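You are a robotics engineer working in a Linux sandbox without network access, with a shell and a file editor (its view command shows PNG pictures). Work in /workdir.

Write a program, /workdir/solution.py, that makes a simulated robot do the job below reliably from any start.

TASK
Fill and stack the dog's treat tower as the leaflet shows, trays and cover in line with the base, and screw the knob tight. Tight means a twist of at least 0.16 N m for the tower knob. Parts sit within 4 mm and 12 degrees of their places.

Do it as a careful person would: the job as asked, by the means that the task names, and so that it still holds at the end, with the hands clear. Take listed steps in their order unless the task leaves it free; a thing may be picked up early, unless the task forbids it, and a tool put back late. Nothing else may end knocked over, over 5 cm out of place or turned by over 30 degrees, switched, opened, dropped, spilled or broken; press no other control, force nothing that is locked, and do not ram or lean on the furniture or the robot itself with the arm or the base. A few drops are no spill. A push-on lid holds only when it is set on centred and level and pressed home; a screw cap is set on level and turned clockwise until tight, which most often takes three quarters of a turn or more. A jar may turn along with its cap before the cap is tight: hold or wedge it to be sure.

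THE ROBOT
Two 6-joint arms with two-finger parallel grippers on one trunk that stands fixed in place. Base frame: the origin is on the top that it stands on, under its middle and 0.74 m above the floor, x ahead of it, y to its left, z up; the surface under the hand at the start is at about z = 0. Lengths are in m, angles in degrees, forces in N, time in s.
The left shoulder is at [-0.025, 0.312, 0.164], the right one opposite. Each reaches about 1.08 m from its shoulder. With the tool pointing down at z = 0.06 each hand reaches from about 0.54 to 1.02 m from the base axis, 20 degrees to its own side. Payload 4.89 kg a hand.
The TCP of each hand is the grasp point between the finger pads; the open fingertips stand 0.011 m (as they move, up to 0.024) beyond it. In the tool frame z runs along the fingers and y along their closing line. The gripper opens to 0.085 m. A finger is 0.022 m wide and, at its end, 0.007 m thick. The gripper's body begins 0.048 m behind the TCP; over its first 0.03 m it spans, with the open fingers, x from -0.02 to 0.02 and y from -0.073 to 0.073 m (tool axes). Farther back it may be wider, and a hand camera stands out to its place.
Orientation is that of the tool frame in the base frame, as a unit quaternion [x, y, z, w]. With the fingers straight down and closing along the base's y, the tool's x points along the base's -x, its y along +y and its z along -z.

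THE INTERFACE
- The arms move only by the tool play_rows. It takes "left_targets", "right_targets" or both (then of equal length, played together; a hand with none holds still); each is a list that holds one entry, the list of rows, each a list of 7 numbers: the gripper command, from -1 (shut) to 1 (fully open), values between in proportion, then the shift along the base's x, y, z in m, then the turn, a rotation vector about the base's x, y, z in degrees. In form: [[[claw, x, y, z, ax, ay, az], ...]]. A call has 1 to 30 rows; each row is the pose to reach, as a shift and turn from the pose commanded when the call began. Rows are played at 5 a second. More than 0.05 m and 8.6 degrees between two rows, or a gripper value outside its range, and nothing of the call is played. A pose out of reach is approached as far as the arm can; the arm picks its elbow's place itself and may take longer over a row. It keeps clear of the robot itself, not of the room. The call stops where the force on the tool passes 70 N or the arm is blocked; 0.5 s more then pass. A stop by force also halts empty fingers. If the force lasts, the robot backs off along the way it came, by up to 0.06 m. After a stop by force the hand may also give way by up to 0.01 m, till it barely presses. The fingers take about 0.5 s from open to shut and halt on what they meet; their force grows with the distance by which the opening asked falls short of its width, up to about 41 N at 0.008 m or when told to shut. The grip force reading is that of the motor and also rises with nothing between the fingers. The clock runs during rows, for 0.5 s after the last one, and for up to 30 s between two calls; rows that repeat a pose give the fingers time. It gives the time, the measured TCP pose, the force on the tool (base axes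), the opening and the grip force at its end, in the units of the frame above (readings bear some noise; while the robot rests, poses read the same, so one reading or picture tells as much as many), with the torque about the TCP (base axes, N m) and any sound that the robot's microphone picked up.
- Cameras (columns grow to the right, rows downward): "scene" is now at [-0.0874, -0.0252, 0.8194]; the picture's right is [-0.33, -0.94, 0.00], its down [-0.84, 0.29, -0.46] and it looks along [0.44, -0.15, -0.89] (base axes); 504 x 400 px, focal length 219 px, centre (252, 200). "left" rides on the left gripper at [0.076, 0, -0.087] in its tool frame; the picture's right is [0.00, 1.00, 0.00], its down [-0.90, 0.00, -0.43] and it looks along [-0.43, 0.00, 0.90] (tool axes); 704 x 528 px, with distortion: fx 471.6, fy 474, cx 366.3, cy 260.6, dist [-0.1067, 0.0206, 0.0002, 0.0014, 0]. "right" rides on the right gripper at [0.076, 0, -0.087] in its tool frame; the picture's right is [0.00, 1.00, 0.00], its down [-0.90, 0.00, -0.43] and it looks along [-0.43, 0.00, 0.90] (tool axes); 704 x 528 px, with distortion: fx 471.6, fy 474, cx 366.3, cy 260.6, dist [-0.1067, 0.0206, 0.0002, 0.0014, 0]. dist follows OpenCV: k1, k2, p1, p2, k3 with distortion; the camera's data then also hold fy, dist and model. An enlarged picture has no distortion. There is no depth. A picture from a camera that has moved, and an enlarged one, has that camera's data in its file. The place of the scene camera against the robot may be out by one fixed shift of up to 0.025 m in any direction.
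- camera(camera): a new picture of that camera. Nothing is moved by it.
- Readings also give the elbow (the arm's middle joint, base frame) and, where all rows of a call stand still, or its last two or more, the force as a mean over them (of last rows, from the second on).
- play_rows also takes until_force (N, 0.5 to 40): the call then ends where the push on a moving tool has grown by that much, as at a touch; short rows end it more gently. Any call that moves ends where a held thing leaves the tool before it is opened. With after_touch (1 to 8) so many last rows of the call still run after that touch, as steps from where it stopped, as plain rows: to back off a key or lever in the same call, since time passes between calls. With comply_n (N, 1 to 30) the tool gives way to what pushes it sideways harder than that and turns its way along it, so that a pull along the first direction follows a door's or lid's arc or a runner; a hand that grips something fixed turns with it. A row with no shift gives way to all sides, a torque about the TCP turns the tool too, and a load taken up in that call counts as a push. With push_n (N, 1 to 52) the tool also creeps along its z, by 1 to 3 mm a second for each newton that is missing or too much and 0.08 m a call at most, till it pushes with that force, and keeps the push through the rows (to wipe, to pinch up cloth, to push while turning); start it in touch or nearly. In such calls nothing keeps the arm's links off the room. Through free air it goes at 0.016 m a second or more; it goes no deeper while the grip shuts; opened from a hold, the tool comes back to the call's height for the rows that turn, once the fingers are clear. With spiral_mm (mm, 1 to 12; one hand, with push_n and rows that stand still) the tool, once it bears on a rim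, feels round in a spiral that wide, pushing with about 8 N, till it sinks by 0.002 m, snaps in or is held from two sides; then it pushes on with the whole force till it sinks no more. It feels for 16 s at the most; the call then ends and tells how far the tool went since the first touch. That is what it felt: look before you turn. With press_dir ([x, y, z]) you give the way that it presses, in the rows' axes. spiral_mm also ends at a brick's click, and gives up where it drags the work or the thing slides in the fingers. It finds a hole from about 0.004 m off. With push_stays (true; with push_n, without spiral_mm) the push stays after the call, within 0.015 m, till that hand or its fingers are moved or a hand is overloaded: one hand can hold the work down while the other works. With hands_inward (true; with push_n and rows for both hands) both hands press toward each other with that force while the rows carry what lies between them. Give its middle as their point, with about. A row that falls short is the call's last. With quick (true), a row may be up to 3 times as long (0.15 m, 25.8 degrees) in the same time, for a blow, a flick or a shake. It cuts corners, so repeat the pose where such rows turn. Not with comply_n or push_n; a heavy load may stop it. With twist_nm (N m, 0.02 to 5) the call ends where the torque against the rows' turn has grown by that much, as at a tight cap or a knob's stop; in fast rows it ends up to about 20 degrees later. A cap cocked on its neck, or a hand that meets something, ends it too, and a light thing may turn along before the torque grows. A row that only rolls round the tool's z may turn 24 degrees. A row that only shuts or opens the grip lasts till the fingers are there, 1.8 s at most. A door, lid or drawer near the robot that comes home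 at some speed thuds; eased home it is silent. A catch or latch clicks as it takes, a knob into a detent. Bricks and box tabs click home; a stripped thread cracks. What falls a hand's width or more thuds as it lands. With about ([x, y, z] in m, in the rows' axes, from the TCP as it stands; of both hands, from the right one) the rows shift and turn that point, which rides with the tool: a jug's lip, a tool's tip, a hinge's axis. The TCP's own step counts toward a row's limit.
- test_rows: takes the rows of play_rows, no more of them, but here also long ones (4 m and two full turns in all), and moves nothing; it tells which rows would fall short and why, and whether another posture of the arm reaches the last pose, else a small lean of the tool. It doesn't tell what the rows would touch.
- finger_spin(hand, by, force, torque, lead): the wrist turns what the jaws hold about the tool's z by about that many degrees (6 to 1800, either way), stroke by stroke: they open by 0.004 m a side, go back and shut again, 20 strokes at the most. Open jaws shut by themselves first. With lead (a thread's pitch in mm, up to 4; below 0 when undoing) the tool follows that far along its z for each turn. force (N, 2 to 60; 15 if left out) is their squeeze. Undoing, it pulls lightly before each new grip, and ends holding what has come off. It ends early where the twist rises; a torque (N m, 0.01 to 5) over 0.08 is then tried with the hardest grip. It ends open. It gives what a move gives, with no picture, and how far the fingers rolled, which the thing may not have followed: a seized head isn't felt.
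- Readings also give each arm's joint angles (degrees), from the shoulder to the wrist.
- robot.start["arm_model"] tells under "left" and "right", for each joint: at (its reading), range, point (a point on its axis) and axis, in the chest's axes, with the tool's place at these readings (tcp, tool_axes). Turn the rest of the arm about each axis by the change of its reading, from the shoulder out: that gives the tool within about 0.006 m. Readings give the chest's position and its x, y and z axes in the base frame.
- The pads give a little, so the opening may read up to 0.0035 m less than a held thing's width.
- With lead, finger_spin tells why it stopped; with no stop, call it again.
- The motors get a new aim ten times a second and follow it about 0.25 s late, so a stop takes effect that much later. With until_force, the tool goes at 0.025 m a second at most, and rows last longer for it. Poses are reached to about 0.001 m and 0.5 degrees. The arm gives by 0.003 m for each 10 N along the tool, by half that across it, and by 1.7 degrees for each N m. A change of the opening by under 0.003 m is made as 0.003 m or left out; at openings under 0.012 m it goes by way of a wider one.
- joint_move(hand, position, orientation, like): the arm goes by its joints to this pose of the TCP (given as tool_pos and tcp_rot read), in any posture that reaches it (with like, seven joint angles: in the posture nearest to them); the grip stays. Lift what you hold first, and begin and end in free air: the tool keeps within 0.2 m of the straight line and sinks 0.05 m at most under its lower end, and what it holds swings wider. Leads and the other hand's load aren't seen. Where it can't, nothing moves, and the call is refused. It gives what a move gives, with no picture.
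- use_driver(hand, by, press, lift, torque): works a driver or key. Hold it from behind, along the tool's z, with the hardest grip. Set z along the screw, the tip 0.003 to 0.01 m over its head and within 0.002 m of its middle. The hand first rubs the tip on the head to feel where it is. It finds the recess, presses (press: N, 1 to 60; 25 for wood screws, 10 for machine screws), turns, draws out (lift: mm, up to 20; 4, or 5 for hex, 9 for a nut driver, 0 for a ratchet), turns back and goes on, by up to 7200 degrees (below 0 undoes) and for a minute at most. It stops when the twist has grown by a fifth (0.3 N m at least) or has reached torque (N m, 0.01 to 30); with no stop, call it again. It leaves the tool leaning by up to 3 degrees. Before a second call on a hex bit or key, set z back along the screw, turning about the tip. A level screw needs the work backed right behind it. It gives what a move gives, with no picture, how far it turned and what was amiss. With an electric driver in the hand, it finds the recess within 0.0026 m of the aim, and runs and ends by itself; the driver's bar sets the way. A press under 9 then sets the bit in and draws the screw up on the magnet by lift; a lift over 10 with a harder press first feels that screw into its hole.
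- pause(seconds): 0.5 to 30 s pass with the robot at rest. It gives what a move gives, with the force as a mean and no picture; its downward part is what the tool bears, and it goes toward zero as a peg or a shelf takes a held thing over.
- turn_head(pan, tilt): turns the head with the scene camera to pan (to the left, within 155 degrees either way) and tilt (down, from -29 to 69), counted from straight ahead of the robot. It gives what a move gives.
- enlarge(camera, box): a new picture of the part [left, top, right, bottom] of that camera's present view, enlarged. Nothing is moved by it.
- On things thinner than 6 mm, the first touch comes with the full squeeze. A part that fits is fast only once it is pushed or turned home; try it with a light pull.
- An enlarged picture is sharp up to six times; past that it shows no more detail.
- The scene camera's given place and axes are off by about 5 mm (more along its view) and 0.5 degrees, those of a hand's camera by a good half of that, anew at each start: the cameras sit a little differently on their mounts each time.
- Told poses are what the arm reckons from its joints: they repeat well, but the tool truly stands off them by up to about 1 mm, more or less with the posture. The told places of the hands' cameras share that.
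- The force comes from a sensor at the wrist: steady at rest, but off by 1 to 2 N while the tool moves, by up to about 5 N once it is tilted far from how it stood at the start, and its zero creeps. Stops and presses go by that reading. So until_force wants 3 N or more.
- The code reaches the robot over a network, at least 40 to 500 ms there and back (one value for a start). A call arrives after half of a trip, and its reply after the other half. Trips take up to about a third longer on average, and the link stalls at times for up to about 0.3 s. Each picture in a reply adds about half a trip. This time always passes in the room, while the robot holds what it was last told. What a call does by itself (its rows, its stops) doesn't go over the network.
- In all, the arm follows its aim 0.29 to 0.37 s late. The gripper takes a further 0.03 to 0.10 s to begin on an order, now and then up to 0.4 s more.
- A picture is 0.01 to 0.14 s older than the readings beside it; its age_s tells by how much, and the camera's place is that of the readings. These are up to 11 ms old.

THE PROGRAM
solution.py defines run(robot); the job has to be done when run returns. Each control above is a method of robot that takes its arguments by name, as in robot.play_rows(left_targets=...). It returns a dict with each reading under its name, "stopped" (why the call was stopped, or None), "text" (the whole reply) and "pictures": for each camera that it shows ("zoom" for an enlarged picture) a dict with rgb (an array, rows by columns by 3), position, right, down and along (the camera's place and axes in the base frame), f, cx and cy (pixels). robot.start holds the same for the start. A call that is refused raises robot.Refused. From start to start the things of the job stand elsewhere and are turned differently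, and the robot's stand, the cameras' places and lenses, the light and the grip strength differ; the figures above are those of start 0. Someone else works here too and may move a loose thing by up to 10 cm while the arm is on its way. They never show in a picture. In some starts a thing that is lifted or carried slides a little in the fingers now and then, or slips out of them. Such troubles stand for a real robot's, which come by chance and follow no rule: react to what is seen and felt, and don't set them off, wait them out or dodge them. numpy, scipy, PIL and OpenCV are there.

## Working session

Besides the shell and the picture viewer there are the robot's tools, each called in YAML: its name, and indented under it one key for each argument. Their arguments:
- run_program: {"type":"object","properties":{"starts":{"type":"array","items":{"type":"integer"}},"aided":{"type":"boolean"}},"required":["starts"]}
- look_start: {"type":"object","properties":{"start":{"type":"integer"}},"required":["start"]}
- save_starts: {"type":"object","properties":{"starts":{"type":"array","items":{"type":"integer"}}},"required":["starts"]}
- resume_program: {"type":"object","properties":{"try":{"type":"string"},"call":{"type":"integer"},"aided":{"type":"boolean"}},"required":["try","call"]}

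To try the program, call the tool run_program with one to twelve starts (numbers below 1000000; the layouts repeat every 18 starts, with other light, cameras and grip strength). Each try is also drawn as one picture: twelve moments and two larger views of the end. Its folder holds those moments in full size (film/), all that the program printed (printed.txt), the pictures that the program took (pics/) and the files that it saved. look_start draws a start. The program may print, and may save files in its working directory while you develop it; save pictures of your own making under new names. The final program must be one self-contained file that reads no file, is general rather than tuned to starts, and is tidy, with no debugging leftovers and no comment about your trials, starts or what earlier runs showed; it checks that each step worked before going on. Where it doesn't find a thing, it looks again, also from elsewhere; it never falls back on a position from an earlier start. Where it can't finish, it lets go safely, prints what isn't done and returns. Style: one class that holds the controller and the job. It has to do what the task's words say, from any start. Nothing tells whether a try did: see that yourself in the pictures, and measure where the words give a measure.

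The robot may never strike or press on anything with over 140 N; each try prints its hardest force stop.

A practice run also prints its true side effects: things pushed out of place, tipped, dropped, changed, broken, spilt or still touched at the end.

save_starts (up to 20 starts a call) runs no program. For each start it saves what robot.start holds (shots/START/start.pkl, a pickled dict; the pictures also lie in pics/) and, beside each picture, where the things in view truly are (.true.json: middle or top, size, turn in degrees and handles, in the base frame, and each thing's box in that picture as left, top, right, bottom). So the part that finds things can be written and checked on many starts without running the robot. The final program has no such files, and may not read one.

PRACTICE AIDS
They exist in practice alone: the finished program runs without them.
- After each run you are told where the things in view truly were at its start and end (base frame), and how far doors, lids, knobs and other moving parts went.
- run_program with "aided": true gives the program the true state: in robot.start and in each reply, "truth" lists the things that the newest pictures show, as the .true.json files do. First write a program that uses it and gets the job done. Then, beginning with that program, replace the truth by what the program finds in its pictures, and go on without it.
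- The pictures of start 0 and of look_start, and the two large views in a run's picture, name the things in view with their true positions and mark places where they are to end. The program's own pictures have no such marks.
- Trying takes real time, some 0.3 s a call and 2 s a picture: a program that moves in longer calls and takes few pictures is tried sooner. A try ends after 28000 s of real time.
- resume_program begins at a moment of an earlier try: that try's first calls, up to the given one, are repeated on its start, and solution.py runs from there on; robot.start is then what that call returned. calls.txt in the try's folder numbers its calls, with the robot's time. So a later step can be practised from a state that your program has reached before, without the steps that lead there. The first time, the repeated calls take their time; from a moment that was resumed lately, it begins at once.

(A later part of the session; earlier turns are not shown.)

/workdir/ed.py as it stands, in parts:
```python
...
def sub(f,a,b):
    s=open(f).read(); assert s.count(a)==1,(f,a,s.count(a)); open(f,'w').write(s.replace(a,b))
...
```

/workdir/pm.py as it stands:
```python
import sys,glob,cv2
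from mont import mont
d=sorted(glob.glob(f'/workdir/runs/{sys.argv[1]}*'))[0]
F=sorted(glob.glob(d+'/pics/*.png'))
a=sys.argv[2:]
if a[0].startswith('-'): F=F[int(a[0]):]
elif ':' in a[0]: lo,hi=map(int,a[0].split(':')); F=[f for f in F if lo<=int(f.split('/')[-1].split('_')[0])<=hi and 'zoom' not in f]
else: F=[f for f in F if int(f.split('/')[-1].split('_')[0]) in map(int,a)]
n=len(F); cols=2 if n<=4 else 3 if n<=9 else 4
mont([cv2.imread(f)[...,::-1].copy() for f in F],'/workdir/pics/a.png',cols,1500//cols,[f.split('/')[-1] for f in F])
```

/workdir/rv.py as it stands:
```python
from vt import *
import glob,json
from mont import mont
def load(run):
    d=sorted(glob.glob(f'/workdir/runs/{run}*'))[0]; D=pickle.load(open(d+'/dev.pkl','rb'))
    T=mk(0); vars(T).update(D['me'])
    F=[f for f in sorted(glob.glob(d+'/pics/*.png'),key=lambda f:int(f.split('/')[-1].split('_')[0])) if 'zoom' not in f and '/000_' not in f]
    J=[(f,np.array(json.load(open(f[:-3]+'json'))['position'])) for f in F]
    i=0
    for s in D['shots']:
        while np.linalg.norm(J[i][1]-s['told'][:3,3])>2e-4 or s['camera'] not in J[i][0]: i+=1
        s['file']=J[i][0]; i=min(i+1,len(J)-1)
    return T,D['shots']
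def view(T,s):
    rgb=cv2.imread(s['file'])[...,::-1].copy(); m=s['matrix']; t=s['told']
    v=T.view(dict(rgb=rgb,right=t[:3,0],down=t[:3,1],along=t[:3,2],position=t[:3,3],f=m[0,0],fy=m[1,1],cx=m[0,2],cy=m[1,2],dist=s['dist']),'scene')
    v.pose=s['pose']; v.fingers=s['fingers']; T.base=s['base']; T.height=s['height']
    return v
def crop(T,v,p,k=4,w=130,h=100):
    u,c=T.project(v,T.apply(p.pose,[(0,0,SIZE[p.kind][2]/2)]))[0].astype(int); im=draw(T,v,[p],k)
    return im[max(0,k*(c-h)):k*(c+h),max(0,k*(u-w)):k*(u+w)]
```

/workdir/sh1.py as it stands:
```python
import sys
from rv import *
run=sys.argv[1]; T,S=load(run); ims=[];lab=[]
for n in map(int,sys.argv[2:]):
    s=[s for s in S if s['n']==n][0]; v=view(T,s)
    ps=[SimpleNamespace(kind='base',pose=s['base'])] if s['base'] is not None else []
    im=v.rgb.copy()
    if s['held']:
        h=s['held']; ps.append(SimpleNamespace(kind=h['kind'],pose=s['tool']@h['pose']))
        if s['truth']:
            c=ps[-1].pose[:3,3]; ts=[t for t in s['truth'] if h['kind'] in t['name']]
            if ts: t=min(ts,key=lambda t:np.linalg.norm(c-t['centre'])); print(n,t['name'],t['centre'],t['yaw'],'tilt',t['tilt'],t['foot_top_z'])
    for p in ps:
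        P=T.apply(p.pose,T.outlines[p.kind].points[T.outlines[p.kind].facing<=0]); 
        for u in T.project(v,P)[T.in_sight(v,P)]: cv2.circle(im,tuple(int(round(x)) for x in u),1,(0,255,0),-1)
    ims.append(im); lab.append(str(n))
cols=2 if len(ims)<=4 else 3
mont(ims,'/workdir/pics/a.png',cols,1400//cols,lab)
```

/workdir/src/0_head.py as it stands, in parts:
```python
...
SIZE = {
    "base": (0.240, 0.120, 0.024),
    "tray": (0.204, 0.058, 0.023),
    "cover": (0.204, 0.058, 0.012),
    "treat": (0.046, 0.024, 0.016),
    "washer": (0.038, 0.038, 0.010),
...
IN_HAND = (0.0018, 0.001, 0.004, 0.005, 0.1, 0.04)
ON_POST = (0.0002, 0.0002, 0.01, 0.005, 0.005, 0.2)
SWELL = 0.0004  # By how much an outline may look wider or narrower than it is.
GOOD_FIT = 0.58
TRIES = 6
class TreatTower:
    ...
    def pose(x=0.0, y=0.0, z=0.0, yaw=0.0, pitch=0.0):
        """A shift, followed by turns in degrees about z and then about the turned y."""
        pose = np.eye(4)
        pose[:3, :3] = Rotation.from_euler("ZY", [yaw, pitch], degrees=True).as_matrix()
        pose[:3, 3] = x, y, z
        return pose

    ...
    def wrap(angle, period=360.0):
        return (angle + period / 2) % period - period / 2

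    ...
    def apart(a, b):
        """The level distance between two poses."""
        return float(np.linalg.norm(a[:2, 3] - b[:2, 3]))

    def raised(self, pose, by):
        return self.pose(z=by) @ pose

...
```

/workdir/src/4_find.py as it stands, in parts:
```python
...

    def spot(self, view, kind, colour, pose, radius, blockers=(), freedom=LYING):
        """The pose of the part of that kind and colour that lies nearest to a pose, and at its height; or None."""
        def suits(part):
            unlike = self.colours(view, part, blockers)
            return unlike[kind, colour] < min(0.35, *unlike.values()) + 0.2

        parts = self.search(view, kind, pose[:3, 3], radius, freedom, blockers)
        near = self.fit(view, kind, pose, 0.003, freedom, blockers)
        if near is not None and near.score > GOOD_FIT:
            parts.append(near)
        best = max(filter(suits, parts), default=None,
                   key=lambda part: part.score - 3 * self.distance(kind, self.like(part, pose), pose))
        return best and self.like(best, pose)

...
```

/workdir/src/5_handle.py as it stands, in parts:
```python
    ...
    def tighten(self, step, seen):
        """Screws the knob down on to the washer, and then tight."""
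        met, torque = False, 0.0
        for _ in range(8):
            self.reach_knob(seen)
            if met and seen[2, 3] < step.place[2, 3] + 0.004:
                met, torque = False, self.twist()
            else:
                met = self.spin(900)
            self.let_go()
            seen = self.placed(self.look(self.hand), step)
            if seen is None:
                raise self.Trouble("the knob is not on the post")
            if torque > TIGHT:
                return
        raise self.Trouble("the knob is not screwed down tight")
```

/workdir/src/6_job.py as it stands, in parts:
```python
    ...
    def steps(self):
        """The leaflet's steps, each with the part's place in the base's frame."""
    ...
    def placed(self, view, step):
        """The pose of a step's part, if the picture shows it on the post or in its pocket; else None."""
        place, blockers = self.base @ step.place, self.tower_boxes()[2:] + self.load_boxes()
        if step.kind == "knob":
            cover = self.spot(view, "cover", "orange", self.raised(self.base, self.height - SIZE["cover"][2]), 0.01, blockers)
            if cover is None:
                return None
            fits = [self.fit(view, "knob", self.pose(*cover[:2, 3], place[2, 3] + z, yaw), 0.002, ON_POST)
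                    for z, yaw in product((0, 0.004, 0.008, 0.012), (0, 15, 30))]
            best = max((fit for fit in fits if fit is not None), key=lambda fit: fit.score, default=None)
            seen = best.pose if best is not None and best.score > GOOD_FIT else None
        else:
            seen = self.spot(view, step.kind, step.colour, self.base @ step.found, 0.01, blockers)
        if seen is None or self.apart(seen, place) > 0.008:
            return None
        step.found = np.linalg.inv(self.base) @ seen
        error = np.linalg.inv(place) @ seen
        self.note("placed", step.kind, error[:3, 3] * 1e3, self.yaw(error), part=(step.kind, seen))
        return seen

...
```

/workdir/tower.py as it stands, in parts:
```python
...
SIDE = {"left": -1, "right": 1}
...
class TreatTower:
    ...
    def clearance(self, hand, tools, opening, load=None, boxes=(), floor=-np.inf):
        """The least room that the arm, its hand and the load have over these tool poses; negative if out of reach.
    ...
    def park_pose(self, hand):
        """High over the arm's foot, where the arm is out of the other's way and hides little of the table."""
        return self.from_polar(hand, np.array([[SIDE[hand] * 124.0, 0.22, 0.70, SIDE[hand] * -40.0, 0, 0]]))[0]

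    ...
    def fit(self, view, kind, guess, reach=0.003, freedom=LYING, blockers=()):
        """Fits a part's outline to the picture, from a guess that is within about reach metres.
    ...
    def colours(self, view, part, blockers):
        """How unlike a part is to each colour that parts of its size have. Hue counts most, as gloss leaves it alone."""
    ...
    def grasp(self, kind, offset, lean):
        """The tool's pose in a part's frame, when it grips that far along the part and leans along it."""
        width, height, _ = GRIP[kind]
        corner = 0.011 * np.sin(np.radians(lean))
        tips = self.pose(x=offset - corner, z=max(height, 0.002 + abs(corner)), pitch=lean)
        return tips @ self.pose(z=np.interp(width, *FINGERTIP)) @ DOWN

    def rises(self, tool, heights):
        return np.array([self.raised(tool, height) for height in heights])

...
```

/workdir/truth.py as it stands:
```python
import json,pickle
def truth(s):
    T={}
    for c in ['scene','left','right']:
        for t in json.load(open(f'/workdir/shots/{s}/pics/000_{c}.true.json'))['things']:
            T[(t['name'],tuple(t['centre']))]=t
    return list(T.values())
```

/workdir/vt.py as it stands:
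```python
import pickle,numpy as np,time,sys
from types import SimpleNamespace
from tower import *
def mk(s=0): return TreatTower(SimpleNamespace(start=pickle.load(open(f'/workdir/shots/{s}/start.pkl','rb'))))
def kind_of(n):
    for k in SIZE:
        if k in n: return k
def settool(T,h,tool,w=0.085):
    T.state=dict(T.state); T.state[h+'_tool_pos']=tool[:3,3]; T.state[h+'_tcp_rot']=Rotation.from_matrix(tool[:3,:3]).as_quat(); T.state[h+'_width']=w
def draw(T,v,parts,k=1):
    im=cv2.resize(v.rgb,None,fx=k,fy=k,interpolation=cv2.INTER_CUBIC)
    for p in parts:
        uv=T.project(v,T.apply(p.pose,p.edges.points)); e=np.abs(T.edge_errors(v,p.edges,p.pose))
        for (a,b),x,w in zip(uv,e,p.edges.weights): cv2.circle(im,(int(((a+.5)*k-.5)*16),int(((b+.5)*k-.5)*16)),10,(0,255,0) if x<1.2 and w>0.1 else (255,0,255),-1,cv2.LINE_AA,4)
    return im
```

View /workdir/pics/a.png

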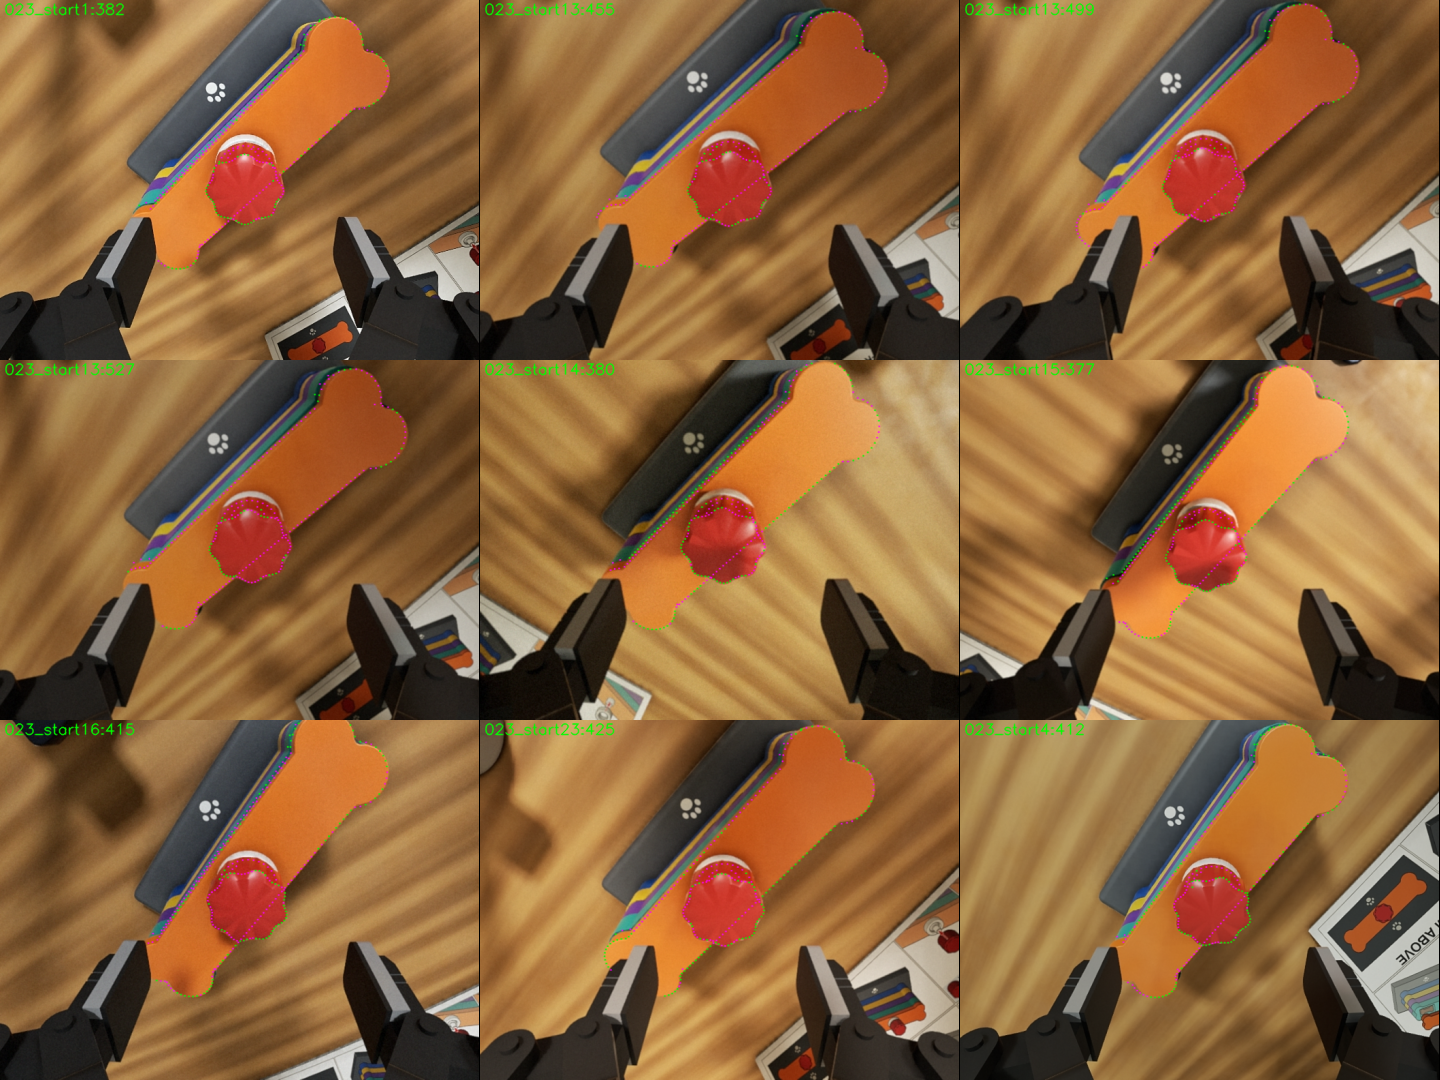

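```bash
cd /workdir; python - <<'EOF'
from ed import *
H='src/5_handle.py'; J='src/6_job.py'; F='src/4_find.py'
sub('src/0_head.py','GOOD_FIT = 0.58','GOOD_FIT, FAIR_FIT = 0.58, 0.42  # The share of an outline that has to match: anywhere, and where a part is expected.')
sub('src/0_head.py','ON_POST = (0.0002, 0.0002, 0.01, 0.005, 0.005, 0.2)','ON_POST = (0.0005, 0.0005, 0.01, 0.005, 0.005, 0.2)')
sub(F,"if near is not None and near.score > GOOD_FIT:","if near is not None and near.score > FAIR_FIT:")
sub(J,'''            cover = self.spot(view, "cover", "orange", self.raised(self.base, self.height - SIZE["cover"][2]), 0.01, blockers)
            if cover is None:
                return None
            fits = [self.fit(view, "knob", self.pose(*cover[:2, 3], place[2, 3] + z, yaw), 0.002, ON_POST)
                    for z, yaw in product((0, 0.004, 0.008, 0.012), (0, 15, 30))]
            best = max((fit for fit in fits if fit is not None), key=lambda fit: fit.score, default=None)
            seen = best.pose if best is not None and best.score > GOOD_FIT else None
''','''            fits = [self.fit(view, "knob", place @ self.pose(z=z, yaw=yaw), 0.003, ON_POST)
                    for z, yaw in product((0, 0.004, 0.008, 0.012), (0, 15, 30))]
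            best = max(filter(None, fits), key=lambda fit: fit.score, default=None)
            seen = best.pose if best and best.score > FAIR_FIT and self.suits(view, best, step.colour) else None
''')
sub(F,'''        def suits(part):
            unlike = self.colours(view, part, blockers)
            return unlike[kind, colour] < min(0.35, *unlike.values()) + 0.2

''','')
sub(F,'''        best = max(filter(suits, parts), default=None,''','''        best = max((part for part in parts if self.suits(view, part, colour, blockers)), default=None,''')
sub(F,'''    def spot(self''','''    def suits(self, view, part, colour, blockers=()):
        unlike = self.colours(view, part, blockers)
        return unlike[part.kind, colour] < min(0.35, *unlike.values()) + 0.2

    def spot(self''')
sub(H,"seen[2, 3] < step.place[2, 3] + 0.004","seen[2, 3] < step.place[2, 3] + 0.006")
EOF
sh build.sh; cat > k2.py <<'EOF'
from rv import *
import sys
np.set_printoptions(precision=1,suppress=True,linewidth=200)
E=[];N=[]
for run in sum([sorted(d[5:] for d in glob.glob(f'runs/{r}*')) for r in sys.argv[1:]],[]):
    T,S=load(run); T.held=None; step=T.steps()[-1]
    for s in S:
        if s['camera']=='scene' or s['base'] is None or s['height']<0.125 or T.apart(s['tool'],s['base'])>0.07 or s['held'] or s['tool'][2,3]>0.25: continue
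        v=view(T,s); t=[t for t in s['truth'] if 'knob' in t['name'] and t['centre'][2]>0.1]
        p=T.placed(v,step)
        if not t: N.append(p is None); continue
        t=t[0]
        if p is None: print(run,s['n'],'missed'); continue
        E.append([*(p[:3,3]+[0,0,0.014]-t['centre'])*1e3,T.wrap(T.yaw(p)-t['yaw'],45)])
print(len(E),np.percentile(E,[0,5,50,95,100],axis=0),'absent ok',sum(N),len(N))
EOF
python k2.py 023; awk '$1>=120 && $1<=136' runs/023_start13/log.txt | cut -c1-160; awk '$1>=412 && $1<=505' runs/023_start27/log.txt | grep -v "loose"| cut -c1-160;  python sh1.py 023_start13 134; cp pics/a.png pics/b.png; python pm.py 023_start27 419:464
```

```text
023_start16 444 missed
023_start16 460 missed
69 [[-1.6 -1.9 -3.5 -1. ]
 [-1.3 -1.7 -3.1 -0.6]
 [ 0.8 -0.2 -1.9  0.1]
 [ 1.9  1.   0.2  0.8]
 [ 1.9  1.3  0.7  1.4]] absent ok 24 24
120 267s c57 placed treat [-1.7  3.5 -0. ] 1.27 | err [-0.   3.5 -0. ] 0.5
120 267s c57 SNAP beige treat
120 267s c58 plan beige treat ('right', -0.014, -8.0, 0.02, 0.016)
122 272s c58 seen [-0.2  1.6  0. ] 0.31 | err [-0.1  2.4 -0. ] 0.2
124 274s c58 seen [0.4 0.1 0. ] -0.08 | err [0.2 2.7 0. ] 0.1
125 278s c58 lower  [-0.5  0.4  0. ] [0.3, -0.6, 0.5]
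126 278s c58 seen [ 0.  -0.3  0. ] 0.02 | err [0.4 2.4 0. ] 0.1
127 280s c58 grip 22.80 39.50
129 282s c58 hold 0.75 3 6.50 [0.6 0.7 1.6] [-0.   0.4 -1.2] | err [-0.4  2.   0.9] 0.9
131 289s c59 base [-0.4  0.4 -0. ] -0.14 | err [-0.9  2.  -0.5] 0.1
134 294s c59 hold 0.76 3 5.40 [ 0.1 -1.3 -1.2] [ 0.   0.1 -0.6] | err [-0.4 -0.5  0.1] 0.7
134 294s c59 TROUBLE the blue tray is not as it was put 22.80 [322.8  26.   88.2]
414 803s c145 seen [1.8 0.9 0. ] -0.10 | err [ 0.8 -0.4  0. ] -0.1
416 805s c145 seen [0.2 0.2 0. ] 0.10 | err [ 0.6 -0.3  0. ] -0.0
417 807s c145 lower  [0.2 0.1 0.1] [1.3, 0.6, -0.1]
418 807s c145 seen [ 0.7 -0.1  0. ] -0.01 | err [0.3 0.4 0. ] -0.0
419 809s c145 grip 38.00 23.70
421 810s c145 hold 0.81 3 0.80 [-0.4 -0.1  0.1] [ 0.  -0.6  0. ] | err [ 0.9 -0.6  0.8] 0.0
423 813s c146 TROUBLE the left hand didn't get there (out of reach) 38.00 [178.3 196.4  25.3]
427 822s c146 lower  [ 1.9 -2.6 54.2] [1.3, 0.4, -0.5]
449 870s c176 plan white washer ('left', 0.0, -32.0, 0.01, 0.011)
452 879s c176 seen [1.9 1.  0. ] 0.29 | err [0.3 0.1 0. ] 0.2
454 881s c176 seen [-0.1  0.   0. ] 0.29 | err [ 0.4 -0.1  0. ] -0.5
455 883s c176 lower  [-0.   0.1 -0.7] [1.3, 0.1, -0.3]
456 883s c176 seen [0.3 0.2 0. ] -0.03 | err [0.1 0.1 0. ] 0.5
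457 885s c176 grip 37.60 23.90
459 886s c176 hold 0.78 3 4.70 [-0.3 -0.3  1.4] [ 0.   0.2 -0. ] | err [ 0.9 -1.1  0.9] 0.2
461 889s c176 TROUBLE the left hand didn't get there (out of reach) 37.60 [179.2 195.1  25.5]
465 898s c176 lower  [ 1.2 -1.6 47.7] [1.4, 0.2, -0.3]
487 944s c204 plan white washer ('left', 0.0, -32.0, 0.01, 0.011)
490 954s c204 seen [1.7 0.1 0. ] 0.47 | err [ 0.9 -0.6  0. ] 0.4
492 956s c205 seen [-0.  -0.3  0. ] -0.21 | err [ 1.1 -0.4  0. ] 0.2
493 958s c205 lower  [-0.3  0.3 -0.4] [1.1, 0.9, 0.5]
494 958s c205 seen [0.5 0.1 0. ] -0.09 | err [ 0.6 -0.2  0. ] 0.1
495 960s c205 grip 37.20 24.00
497 962s c205 hold 0.89 3 3.10 [-0.3  0.5  0.8] [-0.  -0.1 -0. ] | err [ 0.5 -1.1  0.8] 0.1
499 969s c205 base [ 0.1 -0.5  0. ] 0.45 | err [ 0.4  0.  -0.5] -0.2
502 973s c205 hold 0.79 3 2.70 [-0.3 -0.2  0.8] [ 0.   0.8 -0. ] | err [ 0.5 -0.8  0.2] -0.4
503 977s c205 lower  [-0.3  0.1  0.3] [1.6, -0.2, -0.7]
504 979s c205 lower  [-0.1 -0.3  1.5] [0.2, 1.6, 5.7]
134 beige bone treat [0.321, 0.01, 0.066] -98.0 tilt 1 [0.058, 0.075]
```

```bash
cd /workdir; grep -E "calib|scene" runs/023_start13/log.txt; sed -n 420,428p runs/023_start27/calls.txt; python - <<'EOF'
import json
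for n in (421,424):
    j=json.load(open(f'/workdir/runs/023_start27/pics/%03d_left.json'%n)) if __import__('os').path.exists(f'/workdir/runs/023_start27/pics/%03d_left.json'%n) else None
    print(j)
EOF
ls runs/023_start27/pics | sed -n '/^4[0-9][0-9]/p' | head -5; python sh1.py 023_start27 421 424 459 462
```

```text
41 88s c19 calib right 8 [ 0.5  0.9 -0.3] [ 0.3 -0.1 -0. ] 0.77
59 132s c22 calib left 8 [-0.3  0.6  3.2] [-0.1 -0.  -0. ] 0.50
59 132s c22 scene [  3.2 -13.2 -13.8]
420 809.9 s play_rows
421 810.0 s camera
422 811.1 s play_rows
423 813.2 s play_rows
424 813.2 s camera
425 817.9 s play_rows
426 820.6 s play_rows
427 821.7 s play_rows
428 823.2 s play_rows
None
None
401_right.json
401_right.png
406_right.json
406_right.png
410_right.json
421 thick washer [0.14, 0.332, 0.02] -2.0 tilt 0 [0.015, 0.025]
424 thick washer [0.175, 0.204, 0.005] -9.0 tilt 0 [0.0, 0.01]
459 thick washer [0.142, 0.333, 0.022] -4.0 tilt 0 [0.017, 0.027]
462 thick washer [0.176, 0.202, 0.005] -12.0 tilt 0 [0.0, 0.01]
```

View /workdir/pics/b.png

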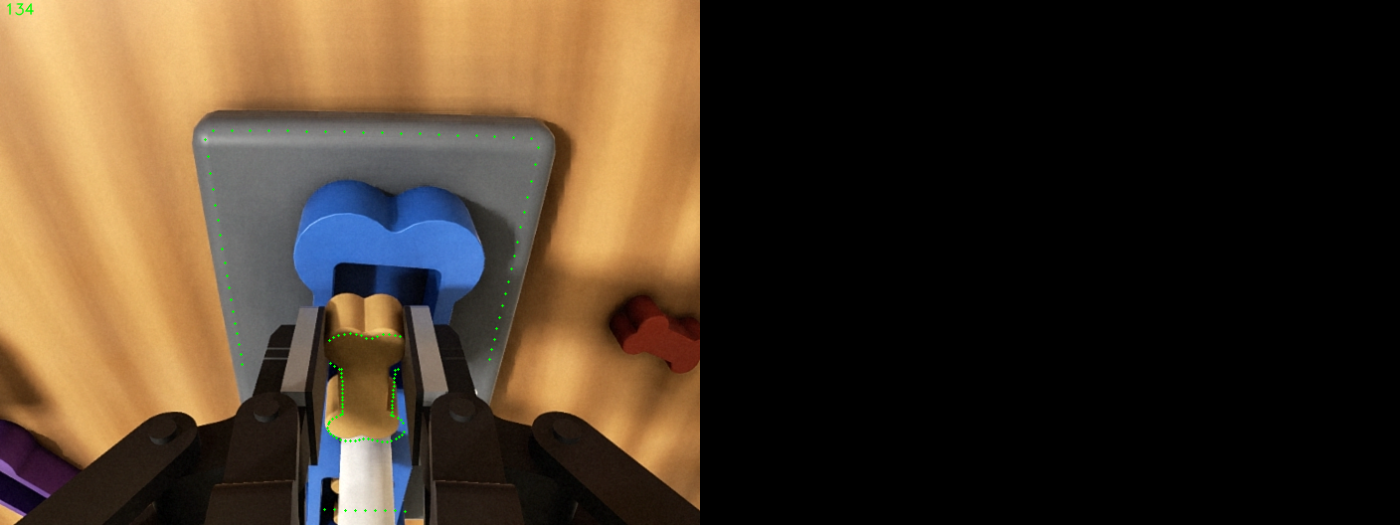

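```bash
cd /workdir; grep -l test_rows *.py runs/*/solution.py | head; awk '$1>=76 && $1<=120' runs/023_start13/log.txt | grep -v loose| cut -c1-160; awk '$1>=134 && $1<=205' runs/023_start13/log.txt | grep -E "placed|plan|TROU"| cut -c1-160; grep -h calib runs/02[013]*/log.txt | awk '{print $NF}' | sort | tr '\n' ' '
```

```text
runs/005_start11/solution.py
runs/010_start11/solution.py
runs/010_start7/solution.py
runs/011_start5/solution.py
77 142s c53 SNAP blue tray
77 142s c53 plan blue tray ('right', -0.054, -24.0, 0.02, 0.016)
79 186s c54 seen [1.3 0.4 0. ] 0.12 | err [ 1.7  1.7 -0.5] -0.1
81 189s c54 seen [0.4 0.7 0.1] 0.06 | err [ 1.   2.2 -0.4] -0.0
82 193s c54 lower  [ 0.6 -0.6 -0. ] [1.0, -1.5, -0.4]
83 193s c54 seen [0.1 0.2 0.1] -0.01 | err [ 0.8  2.3 -0.3] -0.1
84 195s c54 grip 45.10 39.30
86 197s c54 hold 0.88 3 1.40 [-0.1  0.3  0. ] [-0.2 -0.  -0.2] | err [0.5 1.9 1. ] 0.2
88 204s c55 base [2.8 0.7 0. ] 0.78 | err [ 0.3  3.8 -0.5] 0.3
91 207s c55 hold 0.91 3 2.40 [ 0.1  0.6 -0.2] [-0.2  0.2 -0.1] | err [-1.3  2.9  1.1] 0.1
92 212s c55 lower stopped in row 15  [-0.2 -0.3  5.2] [0.2, -2.1, -1.1]
94 215s c55 lower stopped in row 7 ( [-0.6 -0.3  5.4] [0.2, -2.2, -1.2]
96 220s c55 lower  [-0.2  0.4  0.2] [1.0, -2.1, -1.3]
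98 229s c55 lower stopped in row 6 ( [ 0.1 -0.2  3. ] [1.0, -1.0, -0.8]
101 234s c55 placed tray [0.4 0.2 0. ] -0.38 | err [ 0.1  3.2 -0.5] -0.1
101 234s c55 SNAP beige treat
101 234s c56 plan beige treat ('right', -0.014, -8.0, 0.02, 0.016)
103 238s c56 seen [ 1.4  1.3 -0. ] 0.47 | err [ 0.5  2.3 -0. ] 0.8
105 241s c56 seen [-0.1  0.7  0. ] 0.28 | err [-0.1  2.5  0. ] 1.0
106 244s c56 lower  [-0.1  0.3 -0.1] [0.6, -0.8, 0.0]
107 244s c56 seen [ 0.7  0.1 -0. ] -0.61 | err [-0.   3.2  0. ] 0.4
108 247s c56 grip 22.80 39.60
110 249s c57 hold 0.72 3 1.20 [ 0.5  0.2 -0. ] [-0.  -0.6 -0.6] | err [-0.1  2.3  0.9] 0.7
112 253s c57 base [-0.5  0.7  0. ] -0.12 | err [-0.5  2.4 -0.5] 0.2
115 258s c57 hold 0.82 3 3.00 [0.7 0.6 0.2] [-0.  -1.1 -0.4] | err [-0.7  3.3  0.3] 0.8
115 258s c57 placed tray [0.  1.1 0. ] -0.24 | err [-1.5  2.5 -0.5] -0.0
117 262s c57 lower  [-0.1  0.2 -0.8] [0.5, -0.8, 0.1]
120 267s c57 placed treat [-1.7  3.5 -0. ] 1.27 | err [-0.   3.5 -0. ] 0.5
120 267s c57 SNAP beige treat
120 267s c58 plan beige treat ('right', -0.014, -8.0, 0.02, 0.016)
134 294s c59 TROUBLE the blue tray is not as it was put 22.80 [322.8  26.   88.2]
160 373s c93 placed tray [-0.1  0.5  0. ] -3.59 | err [-0.4  3.  -0.5] 0.5
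160 373s c93 plan blue tray ('right', -0.054, -24.0, 0.02, 0.016)
183 424s c95 placed tray [0.  0.7 0. ] 0.31 | err [-1.5  1.9 -0.5] 0.4
185 427s c95 plan beige treat ('right', -0.014, 24.0, 0.02, 0.016)
199 454s c97 placed tray [-0.5  0.1  0. ] 0.39 | err [-0.6  1.1 -0.5] 0.5
204 464s c97 placed treat [ 1.8  1.7 -0. ] -0.32 | err [-0.9  2.1 -0. ] 0.8
204 464s c97 plan yellow tray ('left', -0.054, -16.0, 0.02, 0.016)
0.35 0.37 0.39 0.40 0.40 0.40 0.40 0.40 0.41 0.41 0.42 0.42 0.43 0.43 0.43 0.44 0.44 0.45 0.45 0.46 0.47 0.47 0.47 0.47 0.47 0.47 0.49 0.50 0.50 0.50 0.50 0.52 0.53 0.54 0.55 0.56 0.57 0.58 0.60 0.60 0.60 0.62 0.65 0.77 
```

View /workdir/pics/a.png

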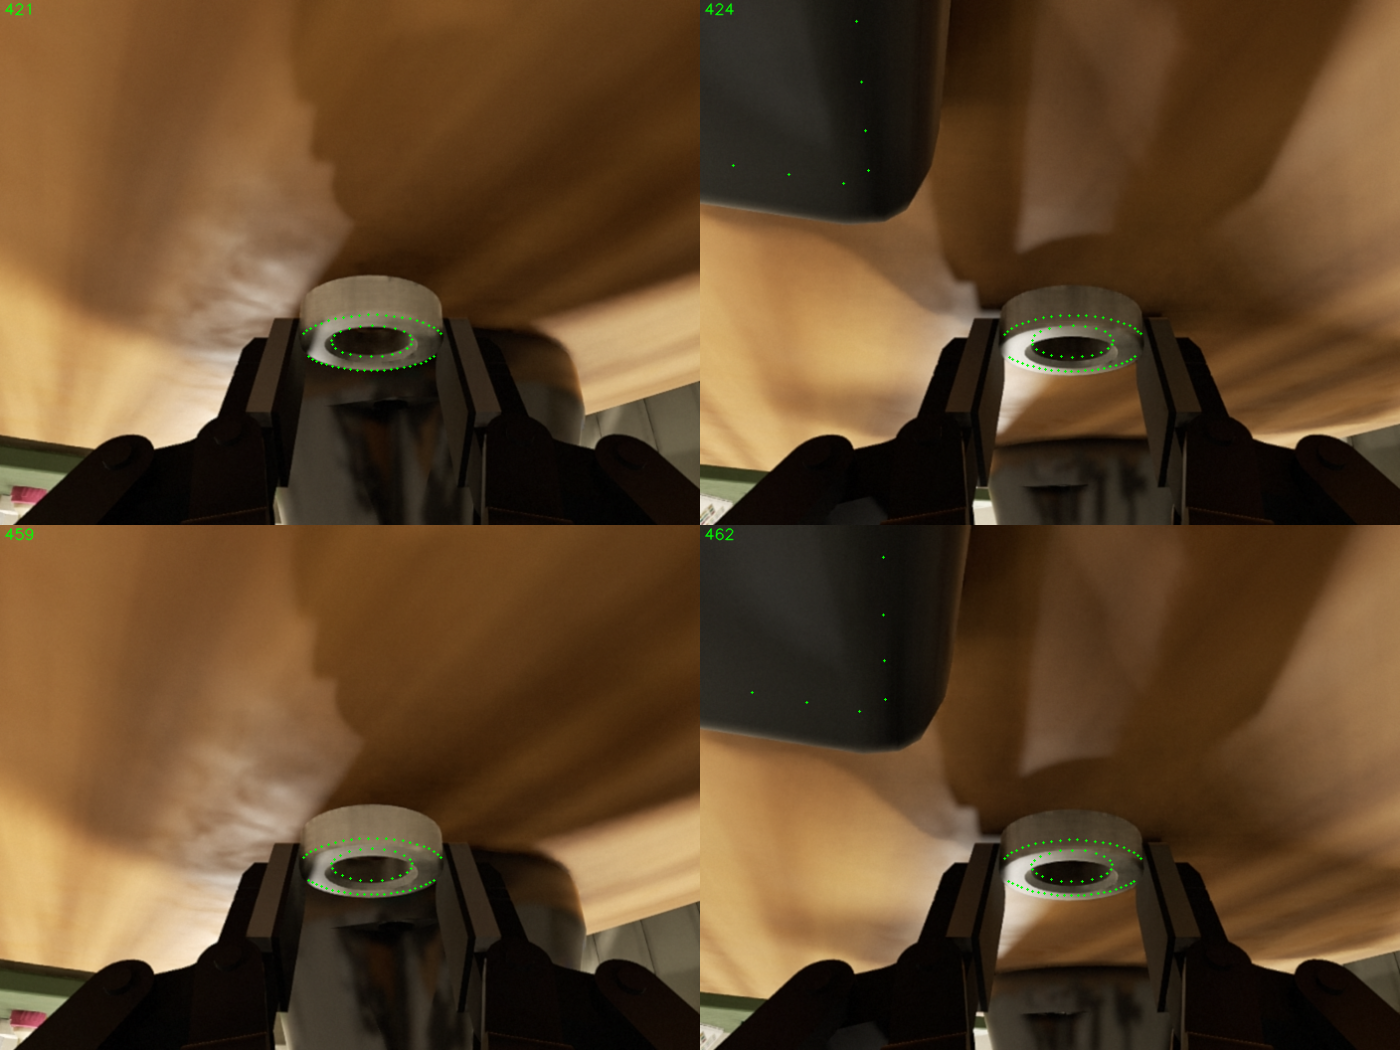

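```bash
cd /workdir; cat runs/011_start5/solution.py | head -50; head -c 1500 runs/011_start5/printed.txt; ls runs/011_start5 runs/010_start7; head -c 1200 runs/010_start7/printed.txt; cat p1.py
```

```text
import sys,os,time,pickle; sys.path.insert(0,'/workdir')
from tower import *
def run(robot):
    T=TreatTower(robot); tests=[]
    robot.turn_head(pan=0,tilt=62)
    for h in SIDE: T.slide(h,T.raised(T.tool(h),0.45-T.tool(h)[2,3]),0.04); T.rest[h]=T.tool(h)
    T.park_both()
    rng=np.random.default_rng(1)
    for h in ('right','left'):
        T.opening[h]=0.045
        T.travel(h,T.from_polar(h,np.array([[SIDE[h]*40,0.42,0.3,0,0,0]]))[0])
        start=T.tool(h); a=T.to_polar(h,start); n=0
        while n<450:
            zone=n%3
            c=[np.zeros(2),T.foot[h][:2],T.foot[T.other(h)][:2]][zone]; r=[0.2,0.32,0.25][zone]
            xy=c+rng.uniform(-r,r,2)
            if xy[0]<-0.02 or abs(xy[1])>0.55: continue
            g=T.pose(*xy,0.005,rng.uniform(0,360),rng.uniform(-32,32))@T.pose(z=0.022+rng.choice([0,0,0.05]))@DOWN
            p=T.to_polar(h,g); d=p-a
            ps=np.linspace(p,a,200)
            over=p.copy(); over[2]=0.3; out=a.copy(); out[3]=p[3]; mid=over.copy(); mid[1]=max(p[1],0.36) if zone==1 else p[1]
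            if zone: 
                low=mid.copy(); low[2]=p[2]
                if zone==2: low[1]-=0.12; mid[1]-=0.12
                way=[a,mid,low,p]
            else:
                low=p.copy(); low[0]-=SIDE[h]*20; mid=low.copy(); mid[2]=0.3; way=[a,mid,low,p]
            c=T.clearance(h,g[None],0.045)
            if not -0.025<c<0.025: continue
            tools=T.from_polar(h,np.concatenate([np.linspace(u,v,k+1)[1:] for u,v,k in zip(way,way[1:],(10,4,16))]))
            if T.clearance(h,tools[:14],0.045)<0.02: continue
            rv=Rotation.from_matrix(tools[:,:3,:3]@start[:3,:3].T).as_rotvec(degrees=True)
            for i in range(1,len(rv)):
                alt=rv[i]*(1-360/np.linalg.norm(rv[i]))
                if np.linalg.norm(alt-rv[i-1])<np.linalg.norm(rv[i]-rv[i-1]): rv[i]=alt
            rows=np.c_[np.full(30,0.06),tools[:,:3,3]-start[:3,3],rv]
            n+=1
            try: r=robot.test_rows(**{h+'_targets':[rows.tolist()]})
            except robot.Refused as e: continue
            tests.append(dict(hand=h,tools=tools,p=p,text=r['text'],zone=zone))
        T.park(h)
    pickle.dump(tests,open('tests.pkl','wb'))
runs/010_start7:
calls.txt
film
film.png
log.pkl
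pics
printed.txt
solution.py
tests.pkl

runs/011_start5:
calls.txt
film
film.png
pics
printed.txt
solution.py
tests.pkl
left 0.07 -30 -45 room 0.005
from vt import *
from truth import truth
import sys
for s in map(int,sys.argv[1:]):
    T=mk(s); TR=truth(s)
    for h in SIDE: T.rest[h]=T.park_pose(h)
    T.loose=[]
    for t in TR:
        k=kind_of(t['name']); P=T.pose(*t['centre'][:2],0,t['yaw'])
        if k=='base': T.base=P
        elif k=='leaflet': T.leaflet=P@T.pose(y=-0.075)
        elif k: T.loose.append(SimpleNamespace(kind=k,colour={'washer':'white','knob':'red'}.get(k,t['name'].split()[0]),pose=P))
    out=[]; t0=time.time()
    if T.base is None: print(s,'no base'); continue
    for st in T.steps():
        if st.kind in('tray','cover'): T.height=st.place[2,3]+SIZE[st.kind][2]
        try: part=T.among(T.loose,st)[0]
        except IndexError: out.append('?'); part=None
        if part:
            try:
                p=T.choose(T.among(T.loose,st),T.base@st.place,[]); part=p.part; T.hand=p.hand; i=p.info
                out.append(f"{i[0][0]}{i[1]*1e3:.0f}/{i[2]}:{i[3]*1e3:.0f},{i[4]*1e3:.0f}")
            except T.Trouble as e: out.append(f'FAIL {part.colour} {part.kind} {part.pose[:2,3]} {len(T.plans(part,T.base@st.place,[]))}')
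            T.loose=[q for q in T.loose if q is not part]
    print(s,' '.join(out),'%.0fs'%(time.time()-t0))
```

```bash
cd /workdir; python - <<'EOF'
import pickle,collections,re
X=pickle.load(open('runs/011_start5/tests.pkl','rb'))+pickle.load(open('runs/010_start7/tests.pkl','rb')) if 0 else pickle.load(open('runs/011_start5/tests.pkl','rb'))
C=collections.Counter(re.sub(r'[-\d.]+','#',t['text'])[:420] for t in X)
for k,v in C.most_common(7): print(v,k,'\n')
print([t['text'] for t in X if 'short' in t['text']][5][:900])
EOF
python p1.py 0 9 5 16 2>&1 | cut -c1-400; grep -E "plan" runs/020_start0/log.txt runs/020_start9/log.txt | grep -E "purple|washer" | cut -c1-150
```

```text
660 every row is in reach 

41 right hand would fall short: row # (row #: the arm would meet the robot's body; short by # m and # degrees; no clear posture reaches the last pose from here; it does with the tool turned by [#, #, #] degrees about the base axes) 

38 left hand would fall short: row # (row #: the arm would meet the robot's body; short by # m and # degrees; no clear posture reaches the last pose from here; it does with the tool turned by [#, #, #] degrees about the base axes) 

18 left hand would fall short: row #, # (row #: the arm would meet the robot's body; short by # m and # degrees; no clear posture reaches the last pose from here; it does with the tool turned by [#, #, #] degrees about the base axes) 

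11 right hand would fall short: row #, # (row #: the arm would meet the robot's body; short by # m and # degrees; no clear posture reaches the last pose from here; it does with the tool turned by [#, #, #] degrees about the base axes) 

7 right hand would fall short: row #, #, # (row #: the arm would meet the robot's body; short by # m and # degrees; no clear posture reaches the last pose from here; it does with the tool turned by [#, #, #] degrees about the base axes) 

6 left hand would fall short: row #, #, #, # (row #: the arm would meet the robot's body; short by # m and # degrees; no clear posture reaches the last pose from here) 

right hand would fall short: row 25, 26, 27, 28, 29, 30 (row 25: the arm would meet the robot's body; short by 0.009 m and 0.0 degrees; another posture of the arm reaches the last pose)
0 r54/32:20,16 r-14/-8:20,16 r-14/24:20,16 l-54/-16:20,16 l-14/0:20,16 r14/0:20,15 ? r-14/0:20,16 r-14/0:20,16 l-54/0:20,16 l-14/0:20,16 l-14/0:20,16 l-54/0:20,16 l0/0:20,11 l0/0:20,16 8s
9 r-54/-24:20,16 r-14/-8:19,16 l-14/-8:20,16 r-54/-16:20,16 l-14/0:20,16 ? l-54/0:20,14 r-14/0:20,16 r-14/0:16,16 r-54/0:20,16 r-14/0:20,16 r-14/0:13,16 l-54/0:20,16 l0/-32:11,11 l0/0:20,16 8s
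5 r-54/-24:20,16 r-14/-8:20,16 r-14/-8:20,16 r-54/-16:20,16 r-14/0:20,16 r14/0:12,15 r54/0:20,16 r-14/0:20,16 r-14/-8:7,16 r-54/0:20,16 r-14/0:20,16 r-14/0:20,16 l-54/0:20,16 l0/0:20,11 l0/0:20,16 9s
16 r-54/-32:20,16 r-14/-8:20,16 r-14/-8:20,16 r-54/-24:19,16 r-14/0:20,16 r-14/0:20,16 r-54/-8:20,16 r-14/0:20,16 r-14/0:13,16 l-54/0:20,16 r-14/0:20,16 r-14/0:20,16 r-54/0:20,16 r0/0:20,11 r0/0:20,16 8s
runs/020_start0/log.txt:247 516s c95 plan purple tray ('left', -0.054, -24.0, 0.001, 0.016)
runs/020_start0/log.txt:274 582s c123 plan purple tray ('left', 0.054, 24.0, 0.016, 0.016)
runs/020_start0/log.txt:498 1049s c193 plan white washer ('left', 0.0, 0.0, 0.02, 0.011)
runs/020_start9/log.txt:201 425s c64 plan purple tray ('left', -0.054, 0.0, 0.02, 0.014)
runs/020_start9/log.txt:339 691s c75 plan white washer ('left', 0.0, -32.0, 0.019, 0.011)
runs/020_start9/log.txt:371 759s c103 plan white washer ('left', 0.0, -32.0, 0.008, 0.011)
```

```bash
cd /workdir; cat > p2.py <<'EOF'
from vt import *
from truth import truth
import sys
np.set_printoptions(precision=0,suppress=True,linewidth=200)
T=mk(0)
for h in SIDE: T.rest[h]=T.park_pose(h)
def best(kind,P,offs,widths,leans,turns):
  for hand in SIDE:
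    R=[]
    for (off,w),lean,turn in product(zip(offs,widths),leans,turns):
        g=T.grasp(kind,off,lean); tools=T.rises(P@T.pose(yaw=turn)@g,(0,0.025,0.05))
        c=T.clearance(hand,tools,w+0.014,floor=-0.003); R.append((c,off,lean,turn,T.gaps*1e3 if c>-1 else None))
        if c>-1: R[-1]=(np.delete(T.gaps,3).min() if T.gaps[3]>0 else -1,)+R[-1][1:]
    R.sort(key=lambda r:-r[0])
    for r in R[:6]: print(kind,hand,'%.1f'%(r[0]*1e3),*r[1:])
best('tray',T.pose(0.196,-0.453,0,-97),(0,-0.054,0.054,-0.085,0.085),(0.045,0.045,0.045,0.058,0.058),range(-48,49,8),(0,180))
best('washer',T.pose(0.14,0.332),(0,),(0.038,),range(-48,49,8),range(0,360,15))
import pickle
X=pickle.load(open('runs/011_start5/tests.pkl','rb')); out=[]
for t in X:
    c=[]
    T.hand=t['hand']; T.clearance(t['hand'],t['tools'],0.045); 
    if T.clearance(t['hand'],t['tools'],0.045)>-1: out.append((T.gaps.min(),T.gaps.argmin(),'short' in t['text']))
out=np.array(out)
for k in np.unique(out[:,1]):
    o=out[out[:,1]==k]; print(int(k),[(lo,int(o[(o[:,0]*1e3>=lo)&(o[:,0]*1e3<lo+4),2].sum()),int(((o[:,0]*1e3>=lo)&(o[:,0]*1e3<lo+4)).sum())) for lo in range(-24,24,4)])
EOF
python p2.py
```

```text
tray left 12.4 -0.085 -48 0 [ 12. 253. 121.   9.  inf  inf 109.  87.  60. 172.]
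tray left 12.4 0.085 48 180 [ 12. 253. 121.  11.  inf  inf 109.  87.  60. 172.]
tray left 11.9 -0.085 -40 0 [ 12. 268. 117.  11.  inf  inf 124.  94.  54. 158.]
tray left 11.9 0.085 40 180 [ 12. 268. 117.  11.  inf  inf 124.  94.  54. 158.]
tray left 11.5 -0.085 -32 0 [ 11. 266. 113.  12.  inf  inf 147. 114.  48. 151.]
tray left 11.5 0.085 32 180 [ 11. 266. 113.  12.  inf  inf 147. 114.  48. 151.]
tray right 25.4 0.085 48 0 [500.  25.  97.  11.  inf  inf 330. 334. 306. 253.]
tray right 22.4 -0.085 -48 0 [405.  22.  49.   9.  inf  inf 186. 185. 181. 149.]
tray right 22.1 0.085 48 180 [405.  22.  22.  11.  inf  inf 186. 185. 181. 149.]
tray right 15.1 0.085 40 180 [419.  15.  31.  11.  inf  inf 181. 181. 175. 162.]
tray right 15.1 -0.085 -40 0 [419.  15.  56.  11.  inf  inf 181. 181. 175. 162.]
tray right 7.5 0.085 40 0 [453.   7.  97.  11.  inf  inf 330. 334. 256. 212.]
washer left 19.1 0 -48 135 [399.  19.  75.   8.  inf  inf 179. 179. 173. 146.]
washer left 19.1 0 48 315 [399.  19.  75.   8.  inf  inf 179. 179. 173. 146.]
washer left 18.7 0 -40 135 [414.  19.  76.   8.  inf  inf 177. 177. 171. 158.]
washer left 14.0 0 -48 120 [408.  14.  70.   8.  inf  inf 188. 180. 183. 151.]
washer left 14.0 0 48 300 [408.  14.  65.   8.  inf  inf 188. 180. 183. 151.]
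washer left 13.6 0 -40 120 [432.  14.  72.   8.  inf  inf 185. 185. 180. 174.]
washer right 9.1 0 -48 135 [  9. 259. 137.   8.  inf  inf 150. 113.  77. 160.]
washer right 9.1 0 48 315 [  9. 259. 137.   8.  inf  inf 150. 113.  77. 160.]
washer right 8.7 0 -40 135 [  9. 259. 131.   8.  inf  inf 158. 118.  67. 147.]
washer right 8.7 0 40 315 [  9. 259. 131.   8.  inf  inf 158. 118.  67. 147.]
washer right 8.4 0 -32 135 [  8. 259. 125.   8.  inf  inf 169. 128.  57. 139.]
washer right 8.2 0 -24 135 [  8. 257. 118.   8.  inf  inf 181. 142.  46. 135.]
0 [(-24, 12, 12), (-20, 16, 19), (-16, 10, 18), (-12, 12, 19), (-8, 14, 26), (-4, 5, 17), (0, 5, 20), (4, 1, 22), (8, 0, 13), (12, 0, 6), (16, 0, 0), (20, 0, 0)]
1 [(-24, 4, 6), (-20, 6, 6), (-16, 4, 4), (-12, 8, 10), (-8, 10, 18), (-4, 23, 41), (0, 10, 30), (4, 0, 38), (8, 0, 35), (12, 0, 37), (16, 0, 39), (20, 0, 34)]
6 [(-24, 0, 0), (-20, 2, 2), (-16, 0, 1), (-12, 2, 3), (-8, 1, 3), (-4, 0, 1), (0, 0, 3), (4, 0, 4), (8, 0, 2), (12, 0, 2), (16, 0, 1), (20, 0, 4)]
7 [(-24, 0, 0), (-20, 0, 2), (-16, 0, 10), (-12, 0, 8), (-8, 1, 21), (-4, 1, 13), (0, 0, 13), (4, 0, 10), (8, 0, 14), (12, 0, 16), (16, 0, 13), (20, 0, 14)]
8 [(-24, 3, 5), (-20, 6, 8), (-16, 2, 16), (-12, 3, 16), (-8, 2, 15), (-4, 1, 10), (0, 4, 11), (4, 2, 13), (8, 2, 16), (12, 0, 17), (16, 0, 21), (20, 0, 11)]
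```

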